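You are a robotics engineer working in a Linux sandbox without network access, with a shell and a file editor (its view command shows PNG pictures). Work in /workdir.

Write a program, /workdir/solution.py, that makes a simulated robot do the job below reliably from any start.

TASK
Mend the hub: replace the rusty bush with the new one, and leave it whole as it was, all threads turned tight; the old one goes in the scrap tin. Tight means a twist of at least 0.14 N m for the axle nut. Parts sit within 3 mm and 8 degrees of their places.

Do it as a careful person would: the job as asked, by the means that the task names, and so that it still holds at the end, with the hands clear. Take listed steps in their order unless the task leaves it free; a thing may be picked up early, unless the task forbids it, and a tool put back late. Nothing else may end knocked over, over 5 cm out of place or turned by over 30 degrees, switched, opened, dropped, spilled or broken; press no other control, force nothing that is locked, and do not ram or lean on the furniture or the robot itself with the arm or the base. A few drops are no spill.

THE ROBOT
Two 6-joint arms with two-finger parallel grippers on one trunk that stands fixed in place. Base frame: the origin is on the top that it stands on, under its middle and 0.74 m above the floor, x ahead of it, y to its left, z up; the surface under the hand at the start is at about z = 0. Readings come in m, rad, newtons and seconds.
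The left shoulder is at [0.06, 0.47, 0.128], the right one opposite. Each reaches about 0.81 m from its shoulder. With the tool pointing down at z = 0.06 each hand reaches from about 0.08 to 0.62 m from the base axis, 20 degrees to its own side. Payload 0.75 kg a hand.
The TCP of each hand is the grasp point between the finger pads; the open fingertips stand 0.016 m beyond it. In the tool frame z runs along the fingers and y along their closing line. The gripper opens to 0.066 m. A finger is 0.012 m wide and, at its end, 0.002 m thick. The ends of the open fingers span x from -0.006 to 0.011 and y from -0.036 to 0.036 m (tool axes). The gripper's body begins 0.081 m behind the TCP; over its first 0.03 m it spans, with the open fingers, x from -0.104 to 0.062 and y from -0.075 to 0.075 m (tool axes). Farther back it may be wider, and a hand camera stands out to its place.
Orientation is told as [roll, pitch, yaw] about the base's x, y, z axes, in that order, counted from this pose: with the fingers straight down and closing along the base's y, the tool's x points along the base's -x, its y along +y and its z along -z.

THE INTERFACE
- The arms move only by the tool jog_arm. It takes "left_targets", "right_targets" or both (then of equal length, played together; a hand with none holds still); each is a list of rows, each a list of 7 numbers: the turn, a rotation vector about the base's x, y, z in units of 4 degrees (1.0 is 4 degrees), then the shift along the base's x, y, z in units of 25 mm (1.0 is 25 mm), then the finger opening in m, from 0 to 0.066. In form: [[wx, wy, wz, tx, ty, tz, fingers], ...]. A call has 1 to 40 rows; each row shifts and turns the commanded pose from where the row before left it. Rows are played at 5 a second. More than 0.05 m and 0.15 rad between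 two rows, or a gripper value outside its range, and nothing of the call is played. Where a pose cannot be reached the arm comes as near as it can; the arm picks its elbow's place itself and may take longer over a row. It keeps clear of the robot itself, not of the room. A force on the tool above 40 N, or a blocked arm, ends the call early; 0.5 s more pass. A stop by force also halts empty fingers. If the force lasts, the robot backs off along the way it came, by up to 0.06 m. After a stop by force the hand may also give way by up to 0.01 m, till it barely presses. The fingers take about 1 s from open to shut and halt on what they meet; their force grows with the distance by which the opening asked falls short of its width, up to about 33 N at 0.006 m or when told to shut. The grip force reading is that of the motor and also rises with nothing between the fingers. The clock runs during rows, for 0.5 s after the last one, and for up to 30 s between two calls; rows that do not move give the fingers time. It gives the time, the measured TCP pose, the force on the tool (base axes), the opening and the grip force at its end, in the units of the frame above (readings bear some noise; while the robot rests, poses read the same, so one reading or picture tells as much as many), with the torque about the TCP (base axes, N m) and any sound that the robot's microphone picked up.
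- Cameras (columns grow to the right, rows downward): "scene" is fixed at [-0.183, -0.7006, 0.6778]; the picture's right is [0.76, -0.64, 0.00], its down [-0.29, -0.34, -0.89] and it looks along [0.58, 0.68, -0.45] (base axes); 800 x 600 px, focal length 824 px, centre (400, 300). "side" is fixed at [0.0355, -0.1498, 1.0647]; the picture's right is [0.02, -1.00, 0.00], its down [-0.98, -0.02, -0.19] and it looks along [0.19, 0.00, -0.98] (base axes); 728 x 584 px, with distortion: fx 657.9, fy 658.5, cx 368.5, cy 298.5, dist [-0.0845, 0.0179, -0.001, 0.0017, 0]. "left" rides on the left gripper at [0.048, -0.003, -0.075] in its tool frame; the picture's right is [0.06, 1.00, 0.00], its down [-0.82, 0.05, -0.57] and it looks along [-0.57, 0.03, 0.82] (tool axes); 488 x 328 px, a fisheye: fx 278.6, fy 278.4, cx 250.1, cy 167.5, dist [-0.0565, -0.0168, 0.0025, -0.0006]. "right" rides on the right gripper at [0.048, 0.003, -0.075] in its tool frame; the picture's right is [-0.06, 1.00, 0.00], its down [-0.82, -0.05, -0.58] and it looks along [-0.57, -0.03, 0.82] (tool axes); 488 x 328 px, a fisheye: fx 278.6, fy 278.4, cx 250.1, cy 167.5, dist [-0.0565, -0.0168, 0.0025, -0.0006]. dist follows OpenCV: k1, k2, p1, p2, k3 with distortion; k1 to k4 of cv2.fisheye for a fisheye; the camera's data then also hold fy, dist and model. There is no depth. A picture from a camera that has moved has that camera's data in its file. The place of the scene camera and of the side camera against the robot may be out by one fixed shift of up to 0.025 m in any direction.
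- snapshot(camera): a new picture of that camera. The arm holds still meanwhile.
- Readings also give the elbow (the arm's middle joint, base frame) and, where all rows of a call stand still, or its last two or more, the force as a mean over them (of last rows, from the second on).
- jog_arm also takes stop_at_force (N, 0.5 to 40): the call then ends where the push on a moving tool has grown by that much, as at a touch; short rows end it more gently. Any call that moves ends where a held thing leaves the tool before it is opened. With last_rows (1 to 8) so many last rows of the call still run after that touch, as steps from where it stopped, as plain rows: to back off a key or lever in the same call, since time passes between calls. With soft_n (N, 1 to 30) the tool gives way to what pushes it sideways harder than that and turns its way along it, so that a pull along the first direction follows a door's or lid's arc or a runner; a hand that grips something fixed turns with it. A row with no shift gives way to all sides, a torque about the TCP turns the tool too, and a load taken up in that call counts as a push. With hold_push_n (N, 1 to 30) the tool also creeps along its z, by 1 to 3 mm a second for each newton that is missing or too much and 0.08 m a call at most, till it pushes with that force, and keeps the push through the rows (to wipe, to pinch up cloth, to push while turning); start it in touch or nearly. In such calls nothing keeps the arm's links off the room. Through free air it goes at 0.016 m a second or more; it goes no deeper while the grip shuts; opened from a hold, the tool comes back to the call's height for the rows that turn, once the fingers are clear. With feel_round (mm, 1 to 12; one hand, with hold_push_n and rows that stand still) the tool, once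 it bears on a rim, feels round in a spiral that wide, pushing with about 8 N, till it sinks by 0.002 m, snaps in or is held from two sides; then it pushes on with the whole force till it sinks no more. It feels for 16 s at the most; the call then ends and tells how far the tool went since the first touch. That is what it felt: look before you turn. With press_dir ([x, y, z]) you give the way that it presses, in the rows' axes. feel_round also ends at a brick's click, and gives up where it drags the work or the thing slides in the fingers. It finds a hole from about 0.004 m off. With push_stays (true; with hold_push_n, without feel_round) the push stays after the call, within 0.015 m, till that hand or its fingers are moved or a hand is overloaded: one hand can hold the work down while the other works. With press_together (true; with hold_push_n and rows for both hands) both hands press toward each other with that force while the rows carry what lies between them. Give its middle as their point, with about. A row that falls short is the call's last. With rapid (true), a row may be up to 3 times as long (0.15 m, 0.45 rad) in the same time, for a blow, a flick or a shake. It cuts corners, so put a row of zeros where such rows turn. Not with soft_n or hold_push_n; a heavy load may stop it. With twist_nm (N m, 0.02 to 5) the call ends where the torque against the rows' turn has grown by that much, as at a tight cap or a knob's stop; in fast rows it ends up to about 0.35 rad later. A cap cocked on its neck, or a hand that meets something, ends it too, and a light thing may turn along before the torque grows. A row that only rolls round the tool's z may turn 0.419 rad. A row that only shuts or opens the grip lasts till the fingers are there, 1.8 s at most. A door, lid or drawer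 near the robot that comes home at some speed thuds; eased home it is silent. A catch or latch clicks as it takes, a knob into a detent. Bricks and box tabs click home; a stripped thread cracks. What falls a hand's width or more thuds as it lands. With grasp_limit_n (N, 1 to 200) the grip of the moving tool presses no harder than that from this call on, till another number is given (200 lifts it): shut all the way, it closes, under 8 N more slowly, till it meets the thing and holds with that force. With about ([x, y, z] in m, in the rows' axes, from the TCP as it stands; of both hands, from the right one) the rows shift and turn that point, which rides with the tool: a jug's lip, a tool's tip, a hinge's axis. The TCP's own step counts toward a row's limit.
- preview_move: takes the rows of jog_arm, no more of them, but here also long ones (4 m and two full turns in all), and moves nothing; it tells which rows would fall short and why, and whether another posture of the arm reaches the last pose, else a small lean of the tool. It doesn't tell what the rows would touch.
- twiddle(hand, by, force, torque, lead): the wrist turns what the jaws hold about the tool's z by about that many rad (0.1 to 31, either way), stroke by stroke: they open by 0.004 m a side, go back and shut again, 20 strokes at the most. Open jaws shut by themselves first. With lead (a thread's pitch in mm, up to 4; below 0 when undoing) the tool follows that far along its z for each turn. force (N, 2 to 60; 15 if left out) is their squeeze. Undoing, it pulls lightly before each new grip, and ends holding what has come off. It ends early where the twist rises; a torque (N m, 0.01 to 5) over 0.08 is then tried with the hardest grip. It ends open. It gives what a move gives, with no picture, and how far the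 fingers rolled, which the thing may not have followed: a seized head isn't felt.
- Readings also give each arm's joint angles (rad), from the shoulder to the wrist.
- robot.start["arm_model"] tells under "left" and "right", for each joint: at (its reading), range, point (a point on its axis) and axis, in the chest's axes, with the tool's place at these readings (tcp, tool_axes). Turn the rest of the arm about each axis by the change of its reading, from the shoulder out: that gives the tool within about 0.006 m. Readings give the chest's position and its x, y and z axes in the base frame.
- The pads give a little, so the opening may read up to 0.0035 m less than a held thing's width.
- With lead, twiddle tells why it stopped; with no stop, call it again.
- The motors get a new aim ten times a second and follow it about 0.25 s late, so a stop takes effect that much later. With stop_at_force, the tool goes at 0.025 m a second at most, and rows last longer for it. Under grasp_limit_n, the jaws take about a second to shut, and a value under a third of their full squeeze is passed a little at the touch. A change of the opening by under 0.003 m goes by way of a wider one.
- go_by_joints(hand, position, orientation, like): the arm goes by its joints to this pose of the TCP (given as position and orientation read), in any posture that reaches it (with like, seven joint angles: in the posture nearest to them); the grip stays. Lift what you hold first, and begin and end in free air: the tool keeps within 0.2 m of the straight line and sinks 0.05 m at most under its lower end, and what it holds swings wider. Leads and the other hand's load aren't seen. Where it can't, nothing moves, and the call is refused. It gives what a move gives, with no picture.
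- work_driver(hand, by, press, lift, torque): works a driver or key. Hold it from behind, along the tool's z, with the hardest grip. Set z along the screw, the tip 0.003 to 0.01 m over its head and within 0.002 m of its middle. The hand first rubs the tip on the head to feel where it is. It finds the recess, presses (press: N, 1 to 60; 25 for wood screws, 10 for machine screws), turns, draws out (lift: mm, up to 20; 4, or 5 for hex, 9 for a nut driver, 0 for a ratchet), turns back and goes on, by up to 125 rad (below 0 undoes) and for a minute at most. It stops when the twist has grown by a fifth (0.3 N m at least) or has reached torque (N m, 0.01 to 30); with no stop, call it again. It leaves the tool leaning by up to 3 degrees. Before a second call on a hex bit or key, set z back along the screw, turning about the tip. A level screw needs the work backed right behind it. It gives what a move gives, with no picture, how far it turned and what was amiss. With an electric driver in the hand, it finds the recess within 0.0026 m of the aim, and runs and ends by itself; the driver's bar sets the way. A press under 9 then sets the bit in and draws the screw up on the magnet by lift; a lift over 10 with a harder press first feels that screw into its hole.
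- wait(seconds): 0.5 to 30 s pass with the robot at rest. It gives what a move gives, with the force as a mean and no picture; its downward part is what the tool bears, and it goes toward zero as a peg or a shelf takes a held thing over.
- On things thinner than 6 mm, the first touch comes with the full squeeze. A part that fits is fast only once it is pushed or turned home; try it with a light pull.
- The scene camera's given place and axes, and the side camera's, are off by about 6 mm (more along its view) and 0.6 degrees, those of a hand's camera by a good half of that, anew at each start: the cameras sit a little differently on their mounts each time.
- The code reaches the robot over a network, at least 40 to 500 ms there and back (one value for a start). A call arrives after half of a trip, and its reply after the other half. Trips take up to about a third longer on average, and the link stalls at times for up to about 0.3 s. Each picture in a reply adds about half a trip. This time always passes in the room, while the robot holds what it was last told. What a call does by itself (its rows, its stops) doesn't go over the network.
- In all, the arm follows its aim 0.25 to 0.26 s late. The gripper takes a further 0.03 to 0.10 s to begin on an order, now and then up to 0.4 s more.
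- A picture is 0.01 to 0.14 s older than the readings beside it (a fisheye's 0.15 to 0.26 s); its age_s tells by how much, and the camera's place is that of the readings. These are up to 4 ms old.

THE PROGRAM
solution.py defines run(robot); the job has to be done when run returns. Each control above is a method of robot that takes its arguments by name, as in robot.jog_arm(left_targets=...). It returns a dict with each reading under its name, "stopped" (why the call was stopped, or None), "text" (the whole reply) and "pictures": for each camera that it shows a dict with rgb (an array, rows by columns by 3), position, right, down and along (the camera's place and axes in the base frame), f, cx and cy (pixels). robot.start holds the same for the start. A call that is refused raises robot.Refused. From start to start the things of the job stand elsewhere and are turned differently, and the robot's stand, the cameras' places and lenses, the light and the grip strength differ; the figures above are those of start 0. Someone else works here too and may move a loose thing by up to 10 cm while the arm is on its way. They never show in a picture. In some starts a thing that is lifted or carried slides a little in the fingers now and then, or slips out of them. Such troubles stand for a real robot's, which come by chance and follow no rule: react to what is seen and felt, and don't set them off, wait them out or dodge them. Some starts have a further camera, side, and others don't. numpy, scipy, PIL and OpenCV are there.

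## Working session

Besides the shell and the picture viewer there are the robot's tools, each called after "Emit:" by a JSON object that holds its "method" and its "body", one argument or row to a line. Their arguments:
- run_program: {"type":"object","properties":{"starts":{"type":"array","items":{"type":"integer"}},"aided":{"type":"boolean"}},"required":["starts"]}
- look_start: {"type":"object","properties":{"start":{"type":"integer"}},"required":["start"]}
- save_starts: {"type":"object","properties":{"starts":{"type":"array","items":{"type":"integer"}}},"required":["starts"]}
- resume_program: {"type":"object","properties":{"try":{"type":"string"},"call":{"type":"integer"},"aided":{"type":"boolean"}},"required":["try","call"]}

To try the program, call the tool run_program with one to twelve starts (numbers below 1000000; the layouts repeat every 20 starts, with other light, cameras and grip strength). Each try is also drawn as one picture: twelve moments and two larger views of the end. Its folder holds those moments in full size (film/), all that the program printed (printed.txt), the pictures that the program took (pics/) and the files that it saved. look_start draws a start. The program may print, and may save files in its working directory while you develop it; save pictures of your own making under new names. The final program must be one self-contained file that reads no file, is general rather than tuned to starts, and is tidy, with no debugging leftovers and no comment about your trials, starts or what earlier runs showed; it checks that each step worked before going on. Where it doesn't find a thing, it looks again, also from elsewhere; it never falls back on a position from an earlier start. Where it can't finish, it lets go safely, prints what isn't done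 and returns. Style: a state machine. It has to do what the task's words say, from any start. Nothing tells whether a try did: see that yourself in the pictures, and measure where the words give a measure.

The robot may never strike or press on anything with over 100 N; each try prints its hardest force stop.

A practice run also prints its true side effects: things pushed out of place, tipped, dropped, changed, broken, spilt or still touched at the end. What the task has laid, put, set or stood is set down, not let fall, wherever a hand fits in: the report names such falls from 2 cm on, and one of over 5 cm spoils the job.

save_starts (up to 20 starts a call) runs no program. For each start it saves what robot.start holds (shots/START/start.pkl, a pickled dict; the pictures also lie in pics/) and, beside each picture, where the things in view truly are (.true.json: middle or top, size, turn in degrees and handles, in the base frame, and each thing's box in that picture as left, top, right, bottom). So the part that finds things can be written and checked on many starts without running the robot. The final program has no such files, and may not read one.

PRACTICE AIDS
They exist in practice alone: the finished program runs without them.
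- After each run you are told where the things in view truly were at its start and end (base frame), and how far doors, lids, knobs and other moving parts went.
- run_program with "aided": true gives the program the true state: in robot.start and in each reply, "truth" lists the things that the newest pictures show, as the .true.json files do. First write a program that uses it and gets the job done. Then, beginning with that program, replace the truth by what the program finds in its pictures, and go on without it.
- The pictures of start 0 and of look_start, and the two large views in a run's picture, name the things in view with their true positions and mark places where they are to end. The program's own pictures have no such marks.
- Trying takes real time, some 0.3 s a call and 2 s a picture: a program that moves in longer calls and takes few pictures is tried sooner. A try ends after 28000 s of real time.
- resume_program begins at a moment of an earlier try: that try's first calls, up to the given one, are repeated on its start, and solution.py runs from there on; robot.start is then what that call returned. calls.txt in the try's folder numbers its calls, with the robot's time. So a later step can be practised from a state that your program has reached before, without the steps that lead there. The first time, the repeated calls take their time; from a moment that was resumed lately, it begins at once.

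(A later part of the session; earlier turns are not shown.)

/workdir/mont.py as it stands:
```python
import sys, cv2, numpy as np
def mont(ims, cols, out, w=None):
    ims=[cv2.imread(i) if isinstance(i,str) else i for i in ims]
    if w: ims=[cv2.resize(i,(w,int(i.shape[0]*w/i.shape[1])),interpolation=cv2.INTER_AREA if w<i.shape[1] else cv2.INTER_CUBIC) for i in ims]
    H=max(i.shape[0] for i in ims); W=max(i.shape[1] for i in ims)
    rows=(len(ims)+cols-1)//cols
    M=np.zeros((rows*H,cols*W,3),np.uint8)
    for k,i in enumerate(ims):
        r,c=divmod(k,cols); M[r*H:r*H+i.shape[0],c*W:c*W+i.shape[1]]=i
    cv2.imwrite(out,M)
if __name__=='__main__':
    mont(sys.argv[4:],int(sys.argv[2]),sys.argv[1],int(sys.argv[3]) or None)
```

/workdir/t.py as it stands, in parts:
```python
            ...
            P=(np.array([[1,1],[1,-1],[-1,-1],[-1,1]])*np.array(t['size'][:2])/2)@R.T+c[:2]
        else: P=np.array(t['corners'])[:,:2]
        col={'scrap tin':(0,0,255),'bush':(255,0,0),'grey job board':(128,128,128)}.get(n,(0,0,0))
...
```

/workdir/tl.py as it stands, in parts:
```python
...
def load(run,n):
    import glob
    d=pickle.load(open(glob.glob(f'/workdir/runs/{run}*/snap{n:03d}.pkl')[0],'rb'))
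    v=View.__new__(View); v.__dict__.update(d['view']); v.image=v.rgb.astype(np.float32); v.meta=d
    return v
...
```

```bash
cd /workdir && sed -i "s/else: P=np.array(t\['corners'\])\[:,:2\]/elif 'corners' in t: P=np.array(t['corners'])[:,:2]\n        else: continue/" t.py && python3 t.py
```

```text
 0 | hub 0.348  0.057 z0.012 y-115 t0 | bush 0.216  0.268 z0.012 y  24 t0 | tin 0.178  0.095 z0.000 y 112 t9 | board 0.330  0.045 z0.000 y -90 t0 [0.3  0.19 0.31] [ 0.3  -0.47  0.33]
 1 | hub 0.335  0.011 z0.012 y-115 t0 | bush 0.306  0.147 z0.012 y-128 t0 | board 0.337  0.047 z0.000 y -93 t0 | tin 0.268  0.287 z0.012 y   1 t0 [0.3  0.19 0.34] [ 0.28 -0.07  0.31]
 2 | hub 0.316 -0.032 z0.012 y-115 t0 | bush 0.221  0.218 z0.012 y 121 t0 | board 0.330  0.045 z0.000 y -90 t0 | tin 0.322  0.268 z0.012 y  47 t0 [0.26 0.13 0.31] [ 0.27 -0.1   0.31]
 3 | hub 0.325 -0.045 z0.012 y -46 t0 | bush 0.236  0.108 z0.012 y-148 t0 | tin 0.365  0.191 z0.012 y-135 t0 | board 0.330  0.045 z0.000 y -90 t0 [0.26 0.13 0.31] [ 0.26 -0.12  0.31]
 4 | hub 0.354  0.014 z0.012 y -99 t0 | bush 0.172  0.112 z0.000 y -66 t0 | tin 0.320  0.168 z0.012 y  -7 t0 | board 0.330  0.045 z0.000 y -90 t0 [0.31 0.17 0.31] [ 0.3  -0.47  0.32]
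 5 | hub 0.341 -0.020 z0.012 y -75 t0 | bush 0.211 -0.053 z0.012 y-110 t0 | tin 0.368  0.200 z0.012 y -88 t0 | board 0.343  0.014 z0.000 y -88 t0 [0.27 0.11 0.31] [ 0.28 -0.07  0.31]
 6 | hub 0.300  0.013 z0.012 y -82 t0 | bush 0.285  0.267 z0.012 y -51 t0 | tin 0.175  0.196 z0.000 y  -7 t8 | board 0.338  0.031 z0.000 y -89 t0 [0.28 0.21 0.31] [ 0.28 -0.06  0.31]
 7 | hub 0.356  0.051 z0.012 y-110 t0 | bush 0.171  0.182 z-0.005 y  91 t90 | tin 0.358  0.241 z0.012 y-109 t0 | board 0.340  0.100 z0.000 y -90 t0 [0.3  0.18 0.31] [ 0.3  -0.47  0.32]
 8 | hub 0.355 -0.090 z0.012 y-122 t0 | bush 0.174  0.105 z0.000 y-157 t0 | board 0.347  0.012 z0.000 y -91 t0 | tin 0.381  0.196 z0.012 y -91 t0 [0.28 0.07 0.31] [ 0.26 -0.13  0.33]
 9 | hub 0.316 -0.028 z0.012 y-112 t0 | bush 0.215  0.121 z0.012 y -57 t0 | tin 0.372  0.189 z0.012 y -93 t0 | board 0.332  0.006 z0.000 y -93 t0 [0.3  0.18 0.31] [ 0.27 -0.1   0.31]
10 | hub 0.371  0.008 z0.012 y -86 t0 | bush 0.161  0.229 z0.000 y  23 t0 | tin 0.187  0.069 z0.000 y -90 t12 | board 0.340  0.081 z0.000 y -90 t0 [0.26 0.12 0.31] [ 0.27 -0.11  0.31]
11 | hub 0.337  0.005 z0.012 y -94 t0 | bush 0.214  0.140 z0.012 y -87 t0 | tin 0.287  0.269 z0.012 y   1 t0 | board 0.328  0.026 z0.000 y -91 t0 [0.3  0.19 0.31] [ 0.3  -0.47  0.33]
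12 | hub 0.360  0.050 z0.012 y -96 t0 | bush 0.243 -0.029 z0.012 y  34 t0 | tin 0.372  0.198 z0.012 y -92 t0 | board 0.334  0.014 z0.000 y -92 t0 [0.3  0.19 0.31] [ 0.3  -0.47  0.33]
13 | hub 0.321  0.059 z0.012 y -94 t0 | bush 0.256  0.188 z0.012 y  72 t0 | tin 0.349  0.226 z0.012 y 104 t0 | board 0.345  0.027 z0.000 y -89 t0 [0.3  0.29 0.31] [ 0.28 -0.06  0.31]
14 | hub 0.316 -0.073 z0.012 y -99 t0 | bush 0.254  0.079 z0.012 y -39 t0 | board 0.337  0.028 z0.000 y -91 t0 | tin 0.370  0.212 z0.012 y -91 t0 [0.28 0.08 0.31] [ 0.26 -0.13  0.31]
15 | hub 0.336  0.050 z0.012 y-112 t0 | bush 0.230  0.174 z0.012 y  -9 t0 | tin 0.351  0.231 z0.012 y 175 t0 | board 0.334  0.079 z0.000 y -91 t0 [0.28 0.22 0.31] [ 0.3  -0.47  0.33]
16 | hub 0.356 -0.073 z0.012 y -69 t0 | bush 0.163  0.257 z-0.005 y -80 t90 | board 0.330  0.045 z0.000 y -90 t0 | tin 0.315  0.235 z0.012 y  62 t0 [0.27 0.09 0.31] [ 0.26 -0.13  0.31]
17 | hub 0.311 -0.017 z0.012 y -82 t0 | bush 0.359  0.249 z0.012 y -12 t0 | board 0.333  0.077 z0.000 y -91 t0 | tin 0.164  0.254 z0.000 y -99 t8 [0.26 0.12 0.31] [ 0.3  -0.47  0.33]
18 | hub 0.322 -0.076 z0.012 y-116 t0 | bush 0.209  0.244 z0.012 y  88 t0 | board 0.330  0.045 z0.000 y -90 t0 | tin 0.396  0.113 z0.012 y   3 t0 [0.28 0.07 0.31] [ 0.26 -0.12  0.31]
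19 | hub 0.377  0.004 z0.012 y -87 t0 | bush 0.211  0.062 z0.012 y 149 t0 | tin 0.362  0.212 z0.012 y-169 t0 | board 0.331  0.054 z0.000 y -91 t0 [0.26 0.12 0.31] [ 0.28 -0.08  0.31]
{'orange t-shirt', 'green flat box back wall', 'green flat box lid', 'tin', 'gold sprocket', 'scrap tin', 'spark plug carton', 'green flat box left side', 'fork seal carton', 'rear hub leaflet', 'grey job board', 'green flat box left lid wing', 'green flat box left back ear', 'brake pad carton', 'bush', 'rusty bush', 'axle nut', 'axle spacer', 'rear wheel hub'}
```

View /workdir/v/maps.png

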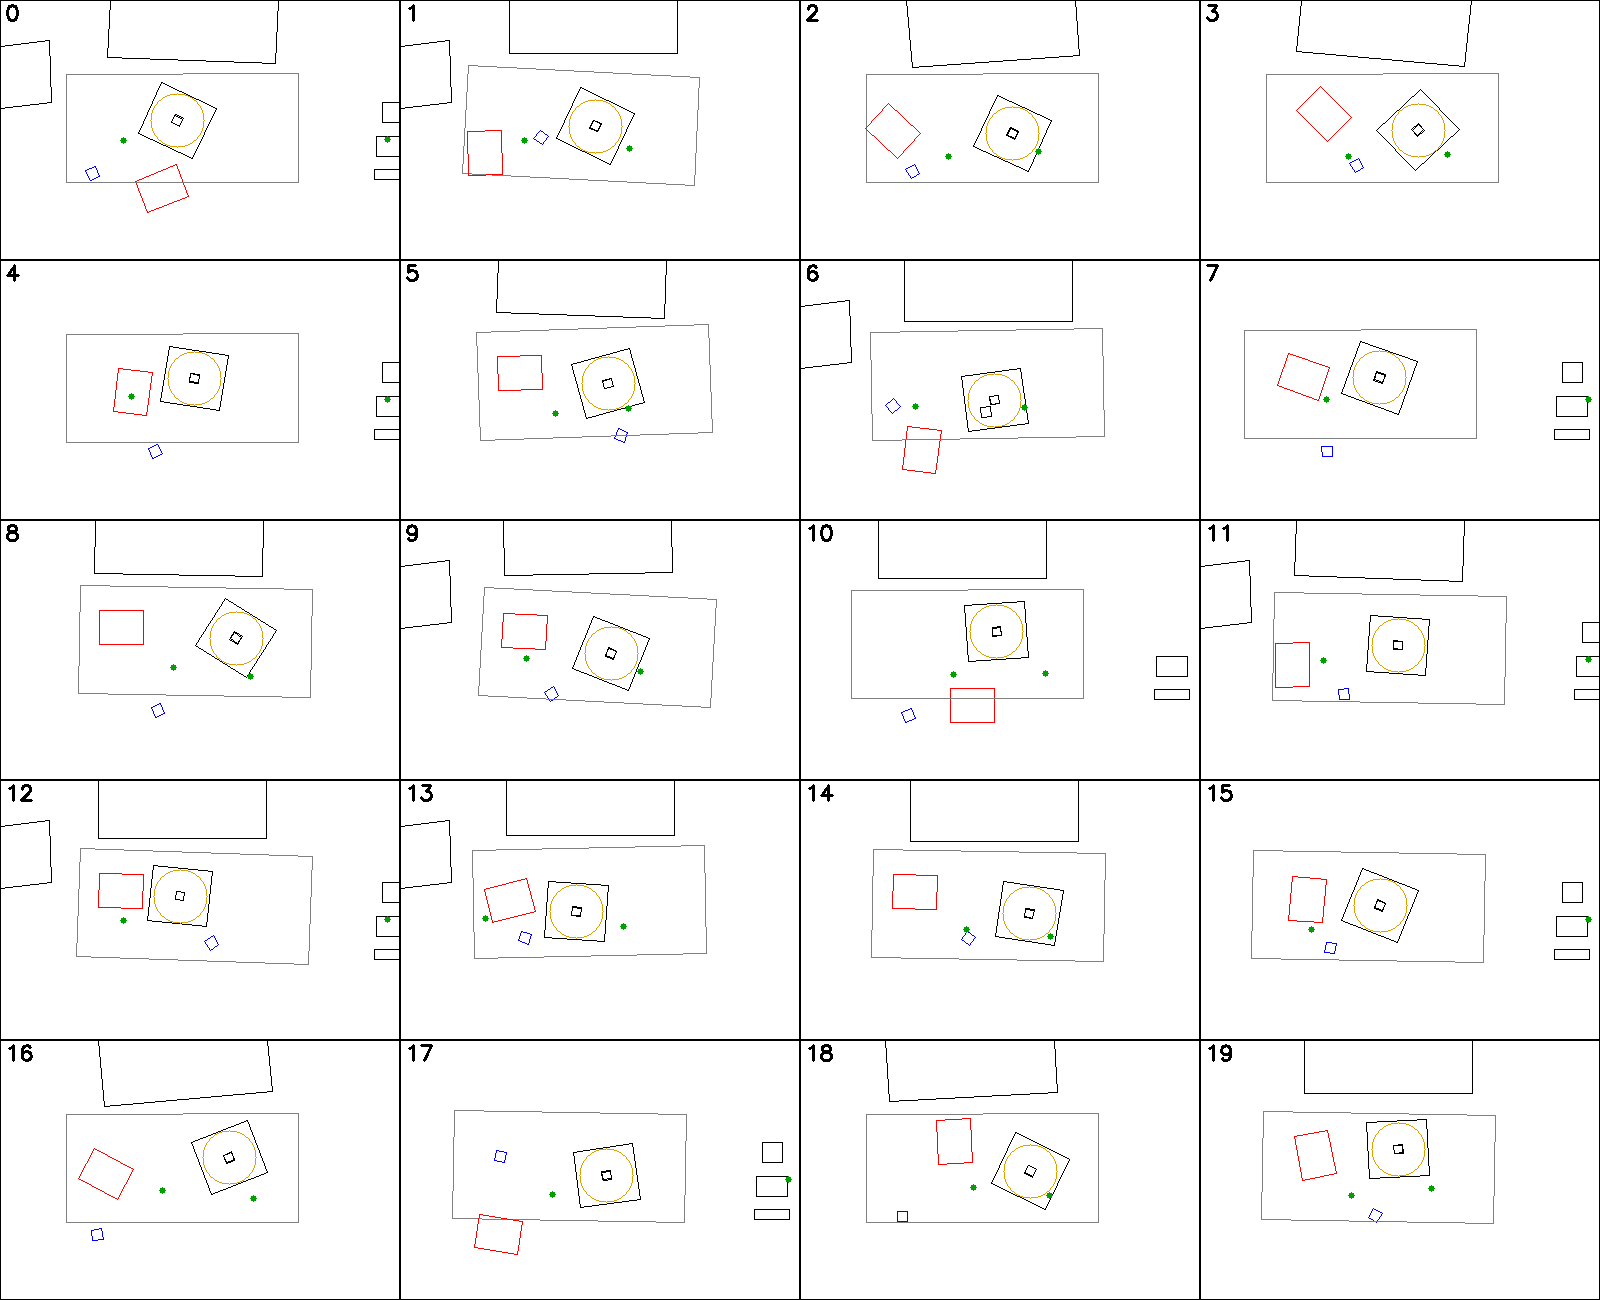

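```bash
cd /workdir && python3 mont.py v/a.png 3 0 runs/010_start13/snap000.png runs/010_start13/snap006.png runs/010_start13/snap012.png runs/010_start13/snap020.png runs/010_start13/snap027.png runs/014_start13/snap000.png shots/7/pics/000_left.png shots/2/pics/000_left.png shots/2/pics/000_right.png; grep -n "snap" runs/010_start13/trace.txt | cut -c1-110 | head -32
```

```text
4:3 4.5 snap l [302.4  86.5 213.5] [  0.1   1.4 -57.5] F [-6.1, 9.8, -3.6] Tz 0.02 gap 66.0 0.2   {'taken': ''
7:5 7.7 snap l [322.   57.7 180.1] [  0.   -0.1 -34.3] F [0.4, 1.4, -1.9] Tz -0.01 gap 40.1 0.1   {'taken': ''
12:9 14.5 snap l [321.3  59.5 157.9] [  0.1   0.  -34. ] F [-0.3, 1.0, -0.9] Tz 0.0 gap 40.1 0.0   {'taken': '
53:47 109.6 snap l [321.6  58.4 189.3] [ -0.   -0.2 -64.5] F [1.1, -2.1, -1.6] Tz 0.02 gap 18.2 24.2   {'taken
57:50 116.7 snap l [260.3 270.5  44.9] [ -0.1  -0.4 -45.2] F [0.1, 1.6, -0.6] Tz 0.02 gap 18.2 23.4   {'taken'
71:57 129.3 snap l [262.4 268.7  28.9] [  0.1  -0.8 -45. ] F [-2.7, 3.3, 16.4] Tz 0.02 gap 18.1 24.5   {'taken
75:60 133.8 snap l [254.3 261.6  59.4] [ -0.7  -1.1 -44.9] F [1.4, -2.7, 2.7] Tz -0.03 gap 40.4 0.0   {'taken'
79:63 140.6 snap l [319.4  56.4 167.8] [ -0.1   1.2 -57.7] F [6.1, -9.9, 2.9] Tz -0.02 gap 40.4 0.1   {'taken'
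85:68 149.3 snap l [321.7  59.5 146. ] [  0.    0.1 -57.7] F [2.2, -3.2, 1.9] Tz -0.02 gap 40.2 0.0   {'taken'
91:71 153.9 snap l [320.6  59.3 144.8] [ -0.1   0.1 -57.6] F [-0.1, -1.2, 0.3] Tz -0.01 gap 20.9 23.9   {'take
94:73 158.2 snap l [320.8  58.6 191.5] [ -0.1  -0.2 -57.8] F [3.2, -6.6, 3.1] Tz -0.01 gap 20.9 24.0   {'taken
98:76 165.4 snap l [235.8 311.6  43.6] [ -0.2   0.4 -42.3] F [1.0, -0.4, -0.6] Tz -0.04 gap 20.9 24.2   {'take
112:83 178.0 snap l [236.  308.6  28.8] [  0.1  -0.6 -42.4] F [1.5, 0.1, 8.3] Tz 0.01 gap 20.9 24.3   {'taken'
116:86 182.3 snap l [235.  310.7  58.2] [  0.3  -0.6 -42.1] F [-2.2, 1.2, 2.7] Tz -0.01 gap 39.9 0.0   {'taken
122:90 190.3 snap r [304.7  29.2 189.9] [  0.2 -19.4  63.8] F [-6.8, -12.8, -3.8] Tz 0.0 gap 66.1 0.0   {'take
125:92 193.3 snap r [320.3  57.9 161.4] [  0.  -20.7  63.8] F [-1.3, -2.7, 0.4] Tz -0.04 gap 66.1 0.0   {'take
131:97 202.2 snap r [318.8  54.  128.6] [ -0.1 -21.   63.9] F [1.1, 1.5, -0.1] Tz 0.0 gap 66.1 0.1   {'taken':
137:100 206.7 snap r [319.1  54.1 127.7] [  0.1 -21.1  63.4] F [4.6, 9.4, 2.6] Tz 0.02 gap 41.5 23.9   {'taken
140:102 209.8 snap r [318.6  53.5 136.3] [  0.1 -20.7  63.8] F [-0.7, -2.9, -10.3] Tz -0.01 gap 41.5 23.9   {'
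145:104 213.1 snap r [318.8  53.6 148.7] [ -0.3 -20.6  63.9] F [6.3, 12.6, 1.1] Tz 0.01 gap 41.5 23.7   {'take
150:106 216.4 snap r [318.4  53.1 160.4] [  0.2 -20.6  63.5] F [0.5, 0.7, -5.8] Tz 0.07 gap 41.5 24.3   {'take
155:108 219.7 snap r [318.5  53.  172.3] [  0.1 -20.5  63.8] F [-3.8, -7.0, -9.9] Tz 0.01 gap 41.5 23.9   {'ta
160:110 222.9 snap r [316.9  54.7 183.3] [ -0.2 -20.2  63.8] F [5.6, 10.8, -0.8] Tz -0.01 gap 41.5 23.3   {'ta
165:112 226.2 snap r [318.4  54.9 198.9] [  0.1 -21.   63.8] F [7.7, 16.2, 3.1] Tz 0.02 gap 41.5 23.8   {'take
170:114 229.3 snap r [317.7  53.1 211.1] [  0.1 -20.5  63.8] F [-3.4, -5.7, -8.5] Tz 0.01 gap 41.5 23.5   {'ta
173:115 229.3 snap l [250.1 248.6 216.4] [ -0.1   0.8 -58.1] F [0.7, -0.4, -0.4] Tz 0.0 gap 39.9 0.0   {'taken
175:117 234.3 snap r [ 299.6 -201.8  210.1] [ -0.6 -22.5  64. ] F [-1.8, -0.9, -1.4] Tz -0.01 gap 41.5 23.8   
178:119 238.0 snap l [304.7  82.5 216.8] [  0.2   0.4 -57.6] F [3.4, -6.3, 4.2] Tz -0.04 gap 39.9 0.1   {'take
180:121 240.9 snap l [319.5  58.2 177.9] [ -0.1  -0.  -57.8] F [2.1, -3.3, 2.5] Tz -0.01 gap 39.9 0.1   {'take
182:123 244.2 snap l [322.7  58.7 178.5] [  0.    0.1 -28.9] F [2.7, -6.1, 3.4] Tz 0.02 gap 39.9 0.0   {'taken
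184:125 247.5 snap l [267.1 146.2 135.9] [  0.3   0.6 -57.8] F [0.3, -0.5, -2.1] Tz -0.01 gap 39.9 0.1   {'tak
186:127 250.4 snap l [266.9 143.8 101.3] [ -0.1  -0.1 -57.6] F [-2.0, 4.2, -1.8] Tz -0.02 gap 39.9 0.0   {'tak
```

View /workdir/v/a.png

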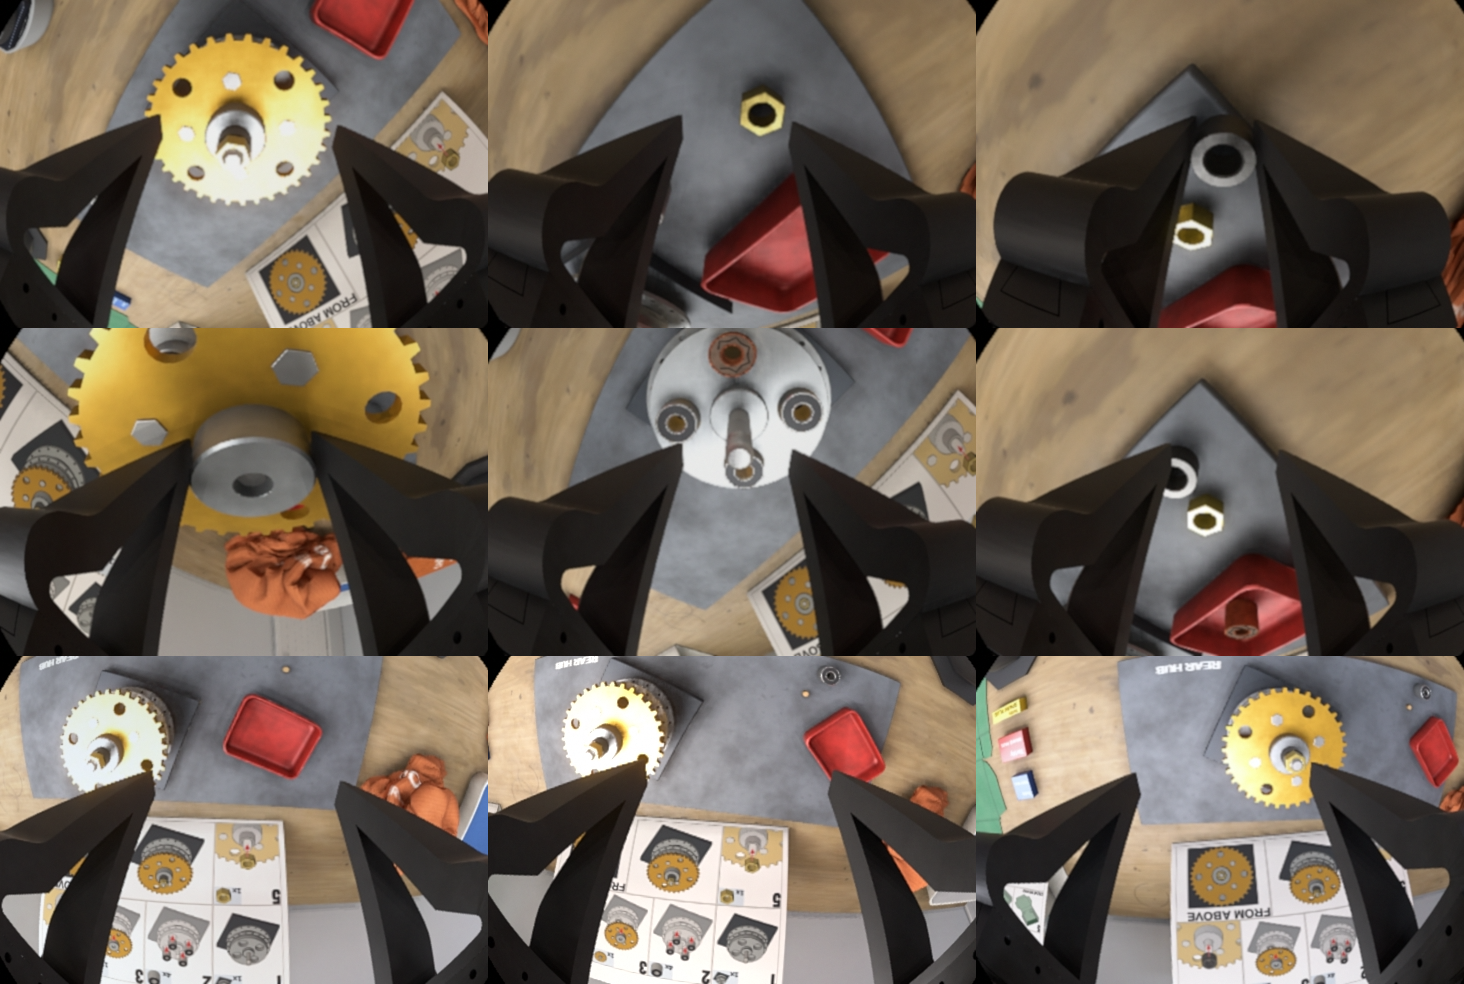

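```bash
cd /workdir && tail -42 runs/014_start13/trace.txt | cut -c1-260; tail -5 runs/014_start13/printed.txt | cut -c1-900; python3 - <<'E'
import pickle,numpy as np
s=pickle.load(open('shots/13/start.pkl','rb'))
np.set_printoptions(precision=4,suppress=True)
for n in('left','right'):
    m=s['arm_model'][n]
    for k in m: print(n,k,m[k])
E
```

```text
108 921.3 snap l [315.   68.6 158.1] [  1.   -1.  137.4] F [-4.5, 8.6, -6.1] Tz 0.05 gap 18.3 24.1   {'taken': ''} snap23
   # axle nut [0.319, 0.063, 0.146] yaw 77.0 tilt 0 [0.14, 0.151]
109 923.5 jog_ l [316.1  69.3 158.4] [  0.6  -1.  137.2] F [1.1, -1.6, -2.8] Tz -0.03 gap 34.2 0.1   {"left joints allow a turn about the tool's z of": [0.0, -5.934], 'stops so far': '4, the hardest at 43 N'} 
110 927.3 jog_ l [316.3  70.  163.6] [-0.4  0.3 77. ] F [-6.1, 9.1, -3.3] Tz 0.03 gap 34.2 0.0   {"left joints allow a turn about the tool's z of": [5.236, -0.698], 'stops so far': '4, the hardest at 43 N'} 
111 929.5 jog_ l [316.2  69.7 157.5] [-0.1 -0.1 76.7] F [5.5, -7.9, 1.3] Tz -0.03 gap 34.2 0.1   {"left joints allow a turn about the tool's z of": [5.236, -0.698], 'stops so far': '4, the hardest at 43 N'} 
112 931.3 jog_ l [319.9  71.1 158. ] [-0.3  0.  77.1] F [2.6, -2.7, 0.5] Tz 0.0 gap 18.0 24.1   {"left joints allow a turn about the tool's z of": [5.236, -0.698], 'stops so far': '4, the hardest at 43 N'} 
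113 935.8 jog_ l [313.8  71.3 157.3] [  0.9  -1.  137.8] F [-7.4, 8.6, -3.4] Tz 0.07 gap 18.1 23.6 {'twist_nm': 0.15}  {"left joints allow a turn about the tool's z of": [0.0, -5.934], 'stops so far': '4, the hardest at 43 N'} 
   # turned [313.8  71.3 157.3] [  0.9  -1.  137.8] F [-7.4, 8.6, -3.4] Tz 0.07 gap 18.1 23.6 
   # -5.226
114 935.8 snap l [313.8  71.3 157.3] [  0.9  -1.  137.8] F [-7.4, 8.6, -3.4] Tz 0.07 gap 18.1 23.6   {'taken': ''} snap24
   # axle nut [0.318, 0.066, 0.145] yaw 137.0 tilt 0 [0.139, 0.15]
115 938.1 jog_ l [314.5  70.4 159.2] [  1.   -0.7 137.2] F [-3.7, 5.2, -3.3] Tz -0.04 gap 34.3 0.0   {"left joints allow a turn about the tool's z of": [0.0, -5.934], 'stops so far': '4, the hardest at 43 N'} 
116 941.9 jog_ l [316.2  70.9 163.7] [-0.7  0.4 77.1] F [-6.6, 9.0, -4.4] Tz 0.02 gap 34.3 0.0   {"left joints allow a turn about the tool's z of": [5.236, -0.698], 'stops so far': '4, the hardest at 43 N'} 
117 943.9 jog_ l [315.3  69.6 157.9] [ 0.1  0.1 76.8] F [-4.0, 5.0, -5.1] Tz 0.0 gap 34.3 0.0   {"left joints allow a turn about the tool's z of": [5.236, -0.698], 'stops so far': '4, the hardest at 43 N'} 
118 945.6 jog_ l [317.5  69.2 158. ] [-0.2  0.4 77. ] F [4.1, -7.0, -0.3] Tz -0.01 gap 18.4 24.3   {"left joints allow a turn about the tool's z of": [5.236, -0.698], 'stops so far': '4, the hardest at 43 N'} 
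119 947.3 jog_ l [316.9  67.9 158.1] [-1.3  0.  41.4] F [-3.0, 3.9, 1.2] Tz -0.15 gap 18.5 24.0 {'twist_nm': 0.15} stopped in row 3 (left hand): the torque grew by the amount asked; the commanded pose is now the measured one {"left joints allow a turn about th
   # turned [316.9  67.9 158.1] [-1.3  0.  41.4] F [-3.0, 3.9, 1.2] Tz -0.15 gap 18.5 24.0 stopped in row 3 (left hand): the torque grew by the amount asked; the commanded pose is now the measured one
   # -0.6150000000000002
120 947.3 snap l [316.9  67.9 158.1] [-1.3  0.  41.4] F [-3.0, 3.9, 1.2] Tz -0.15 gap 18.5 24.0   {'taken': ''} snap25
   # axle nut [0.318, 0.066, 0.144] yaw 102.0 tilt 0 [0.139, 0.15]
   # time: 947.3
left_position: [0.3139, 0.0592, 0.1575]
left_orientation: [-0.059, 0.0, 0.689]
left_contact_force: [-3.0, 3.9, 1.2]
left_torque: [-0.09, 0.01, -0.15]
left_finger_gap: 0.0185
left_grip_force: 24.0
left_joint angles: [1.021, 0.401, 0.0, 1.25, -0.007, 1.431, 1.71]
left_elbow: [0.15, 0.3238, 0.3804]
right_position: [0.3036, -0.3068, 0.2524]
right_orientation: [-0.051, -0.339, 1.138]
right_contact_force: [0.2, 0.0, -0.2]
right_torque: [-0.01, -0.01, 0.0]
right_finger_gap: 0.0661
right_grip_force: 0.1
right_joint angles: [0.478, -0.417, 0.0, 1.941, 0.169, 1.319, -0.67]
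right_elbow: [0.0, -0.5016, 0.4262]
left joints allow a turn about the tool's z of: [4.712, -1.222]
chest position: [0.0002, 0.0001, 0.1278]
chest axes: [[1.0, 0.0, 0.0], [0.0, 1.0, 0.0], [0.0, 0.0, 1.0]]
stops so far: 4, the hardest at 43 N
stopped in row 3 (left hand): the torque grew by the amount asked; the commanded pose is now the measured one
left joints allow a turn about the tool's z of: [4.712, -1.222]
chest position: [0.0002, 0.0001, 0.1278]
chest axes: [[1.0, 0.0, 0.0], [0.0, 1.0, 0.0], [0.0, 0.0, 1.0]]
stops so far: 4, the hardest at 43 N
stopped in row 3 (left hand): the torque grew by the amount asked; the commanded pose is now the measured one
left at [0.64228, -0.13928, 0.0, 1.45124, -0.00087, 1.84185, 0.63949]
left range [[-3.05433, 3.05433], [-1.81514, 1.22173], [0.0, 0.0], [0.03491, 3.10669], [-3.05433, 3.05433], [-1.8326, 2.19911], [-3.05433, 3.05433]]
left point [[0.06, 0.47, -0.048], [0.06, 0.47, 0.0], [0.06, 0.47, 0.0], [0.0739, 0.4596, 0.3054], [0.2287, 0.3438, 0.3566], [0.3061, 0.2859, 0.3822], [0.3051, 0.2867, 0.2774]]
left axis [[0.0, 0.0, -1.0], [0.599, 0.8007, 0.0], [0.0, 0.0, 0.0], [0.599, 0.8007, 0.0], [-0.7741, 0.5791, -0.2559], [0.5988, 0.8009, 0.0009], [0.0093, -0.0081, 0.9999]]
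left slides [False, False, False, False, False, False, False]
left tcp [0.3043, 0.2875, 0.1824]
left tool_axes [[-1.0, 0.0018, 0.0085], [0.0019, 1.0, 0.0081], [-0.0085, 0.0081, -0.9999]]
right at [1.07408, 0.63338, 0.0, 0.32917, 0.00087, 2.19789, 1.06954]
right range [[-3.05433, 3.05433], [-1.81514, 1.22173], [0.0, 0.0], [0.03491, 3.10669], [-3.05433, 3.05433], [-1.8326, 2.19911], [-3.05433, 3.05433]]
right point [[0.06, -0.47, -0.048], [0.06, -0.47, 0.0], [0.06, -0.47, 0.0], [0.1675, -0.2717, 0.2066], [0.2457, -0.1274, 0.3209], [0.2848, -0.0552, 0.378], [0.2838, -0.0569, 0.2733]]
right axis [[0.0, 0.0, 1.0], [-0.8792, 0.4765, 0.0], [0.0, 0.0, 0.0], [-0.8792, 0.4765, 0.0], [0.3911, 0.7215, 0.5714], [-0.8794, 0.4761, 0.0007], [-0.0096, -0.0163, -0.9998]]
right slides [False, False, False, False, False, False, False]
right tcp [0.283, -0.0585, 0.1783]
right tool_axes [[-1.0, -0.0043, 0.0089], [-0.0044, 0.9999, -0.0162], [-0.0088, -0.0163, -0.9998]]
```

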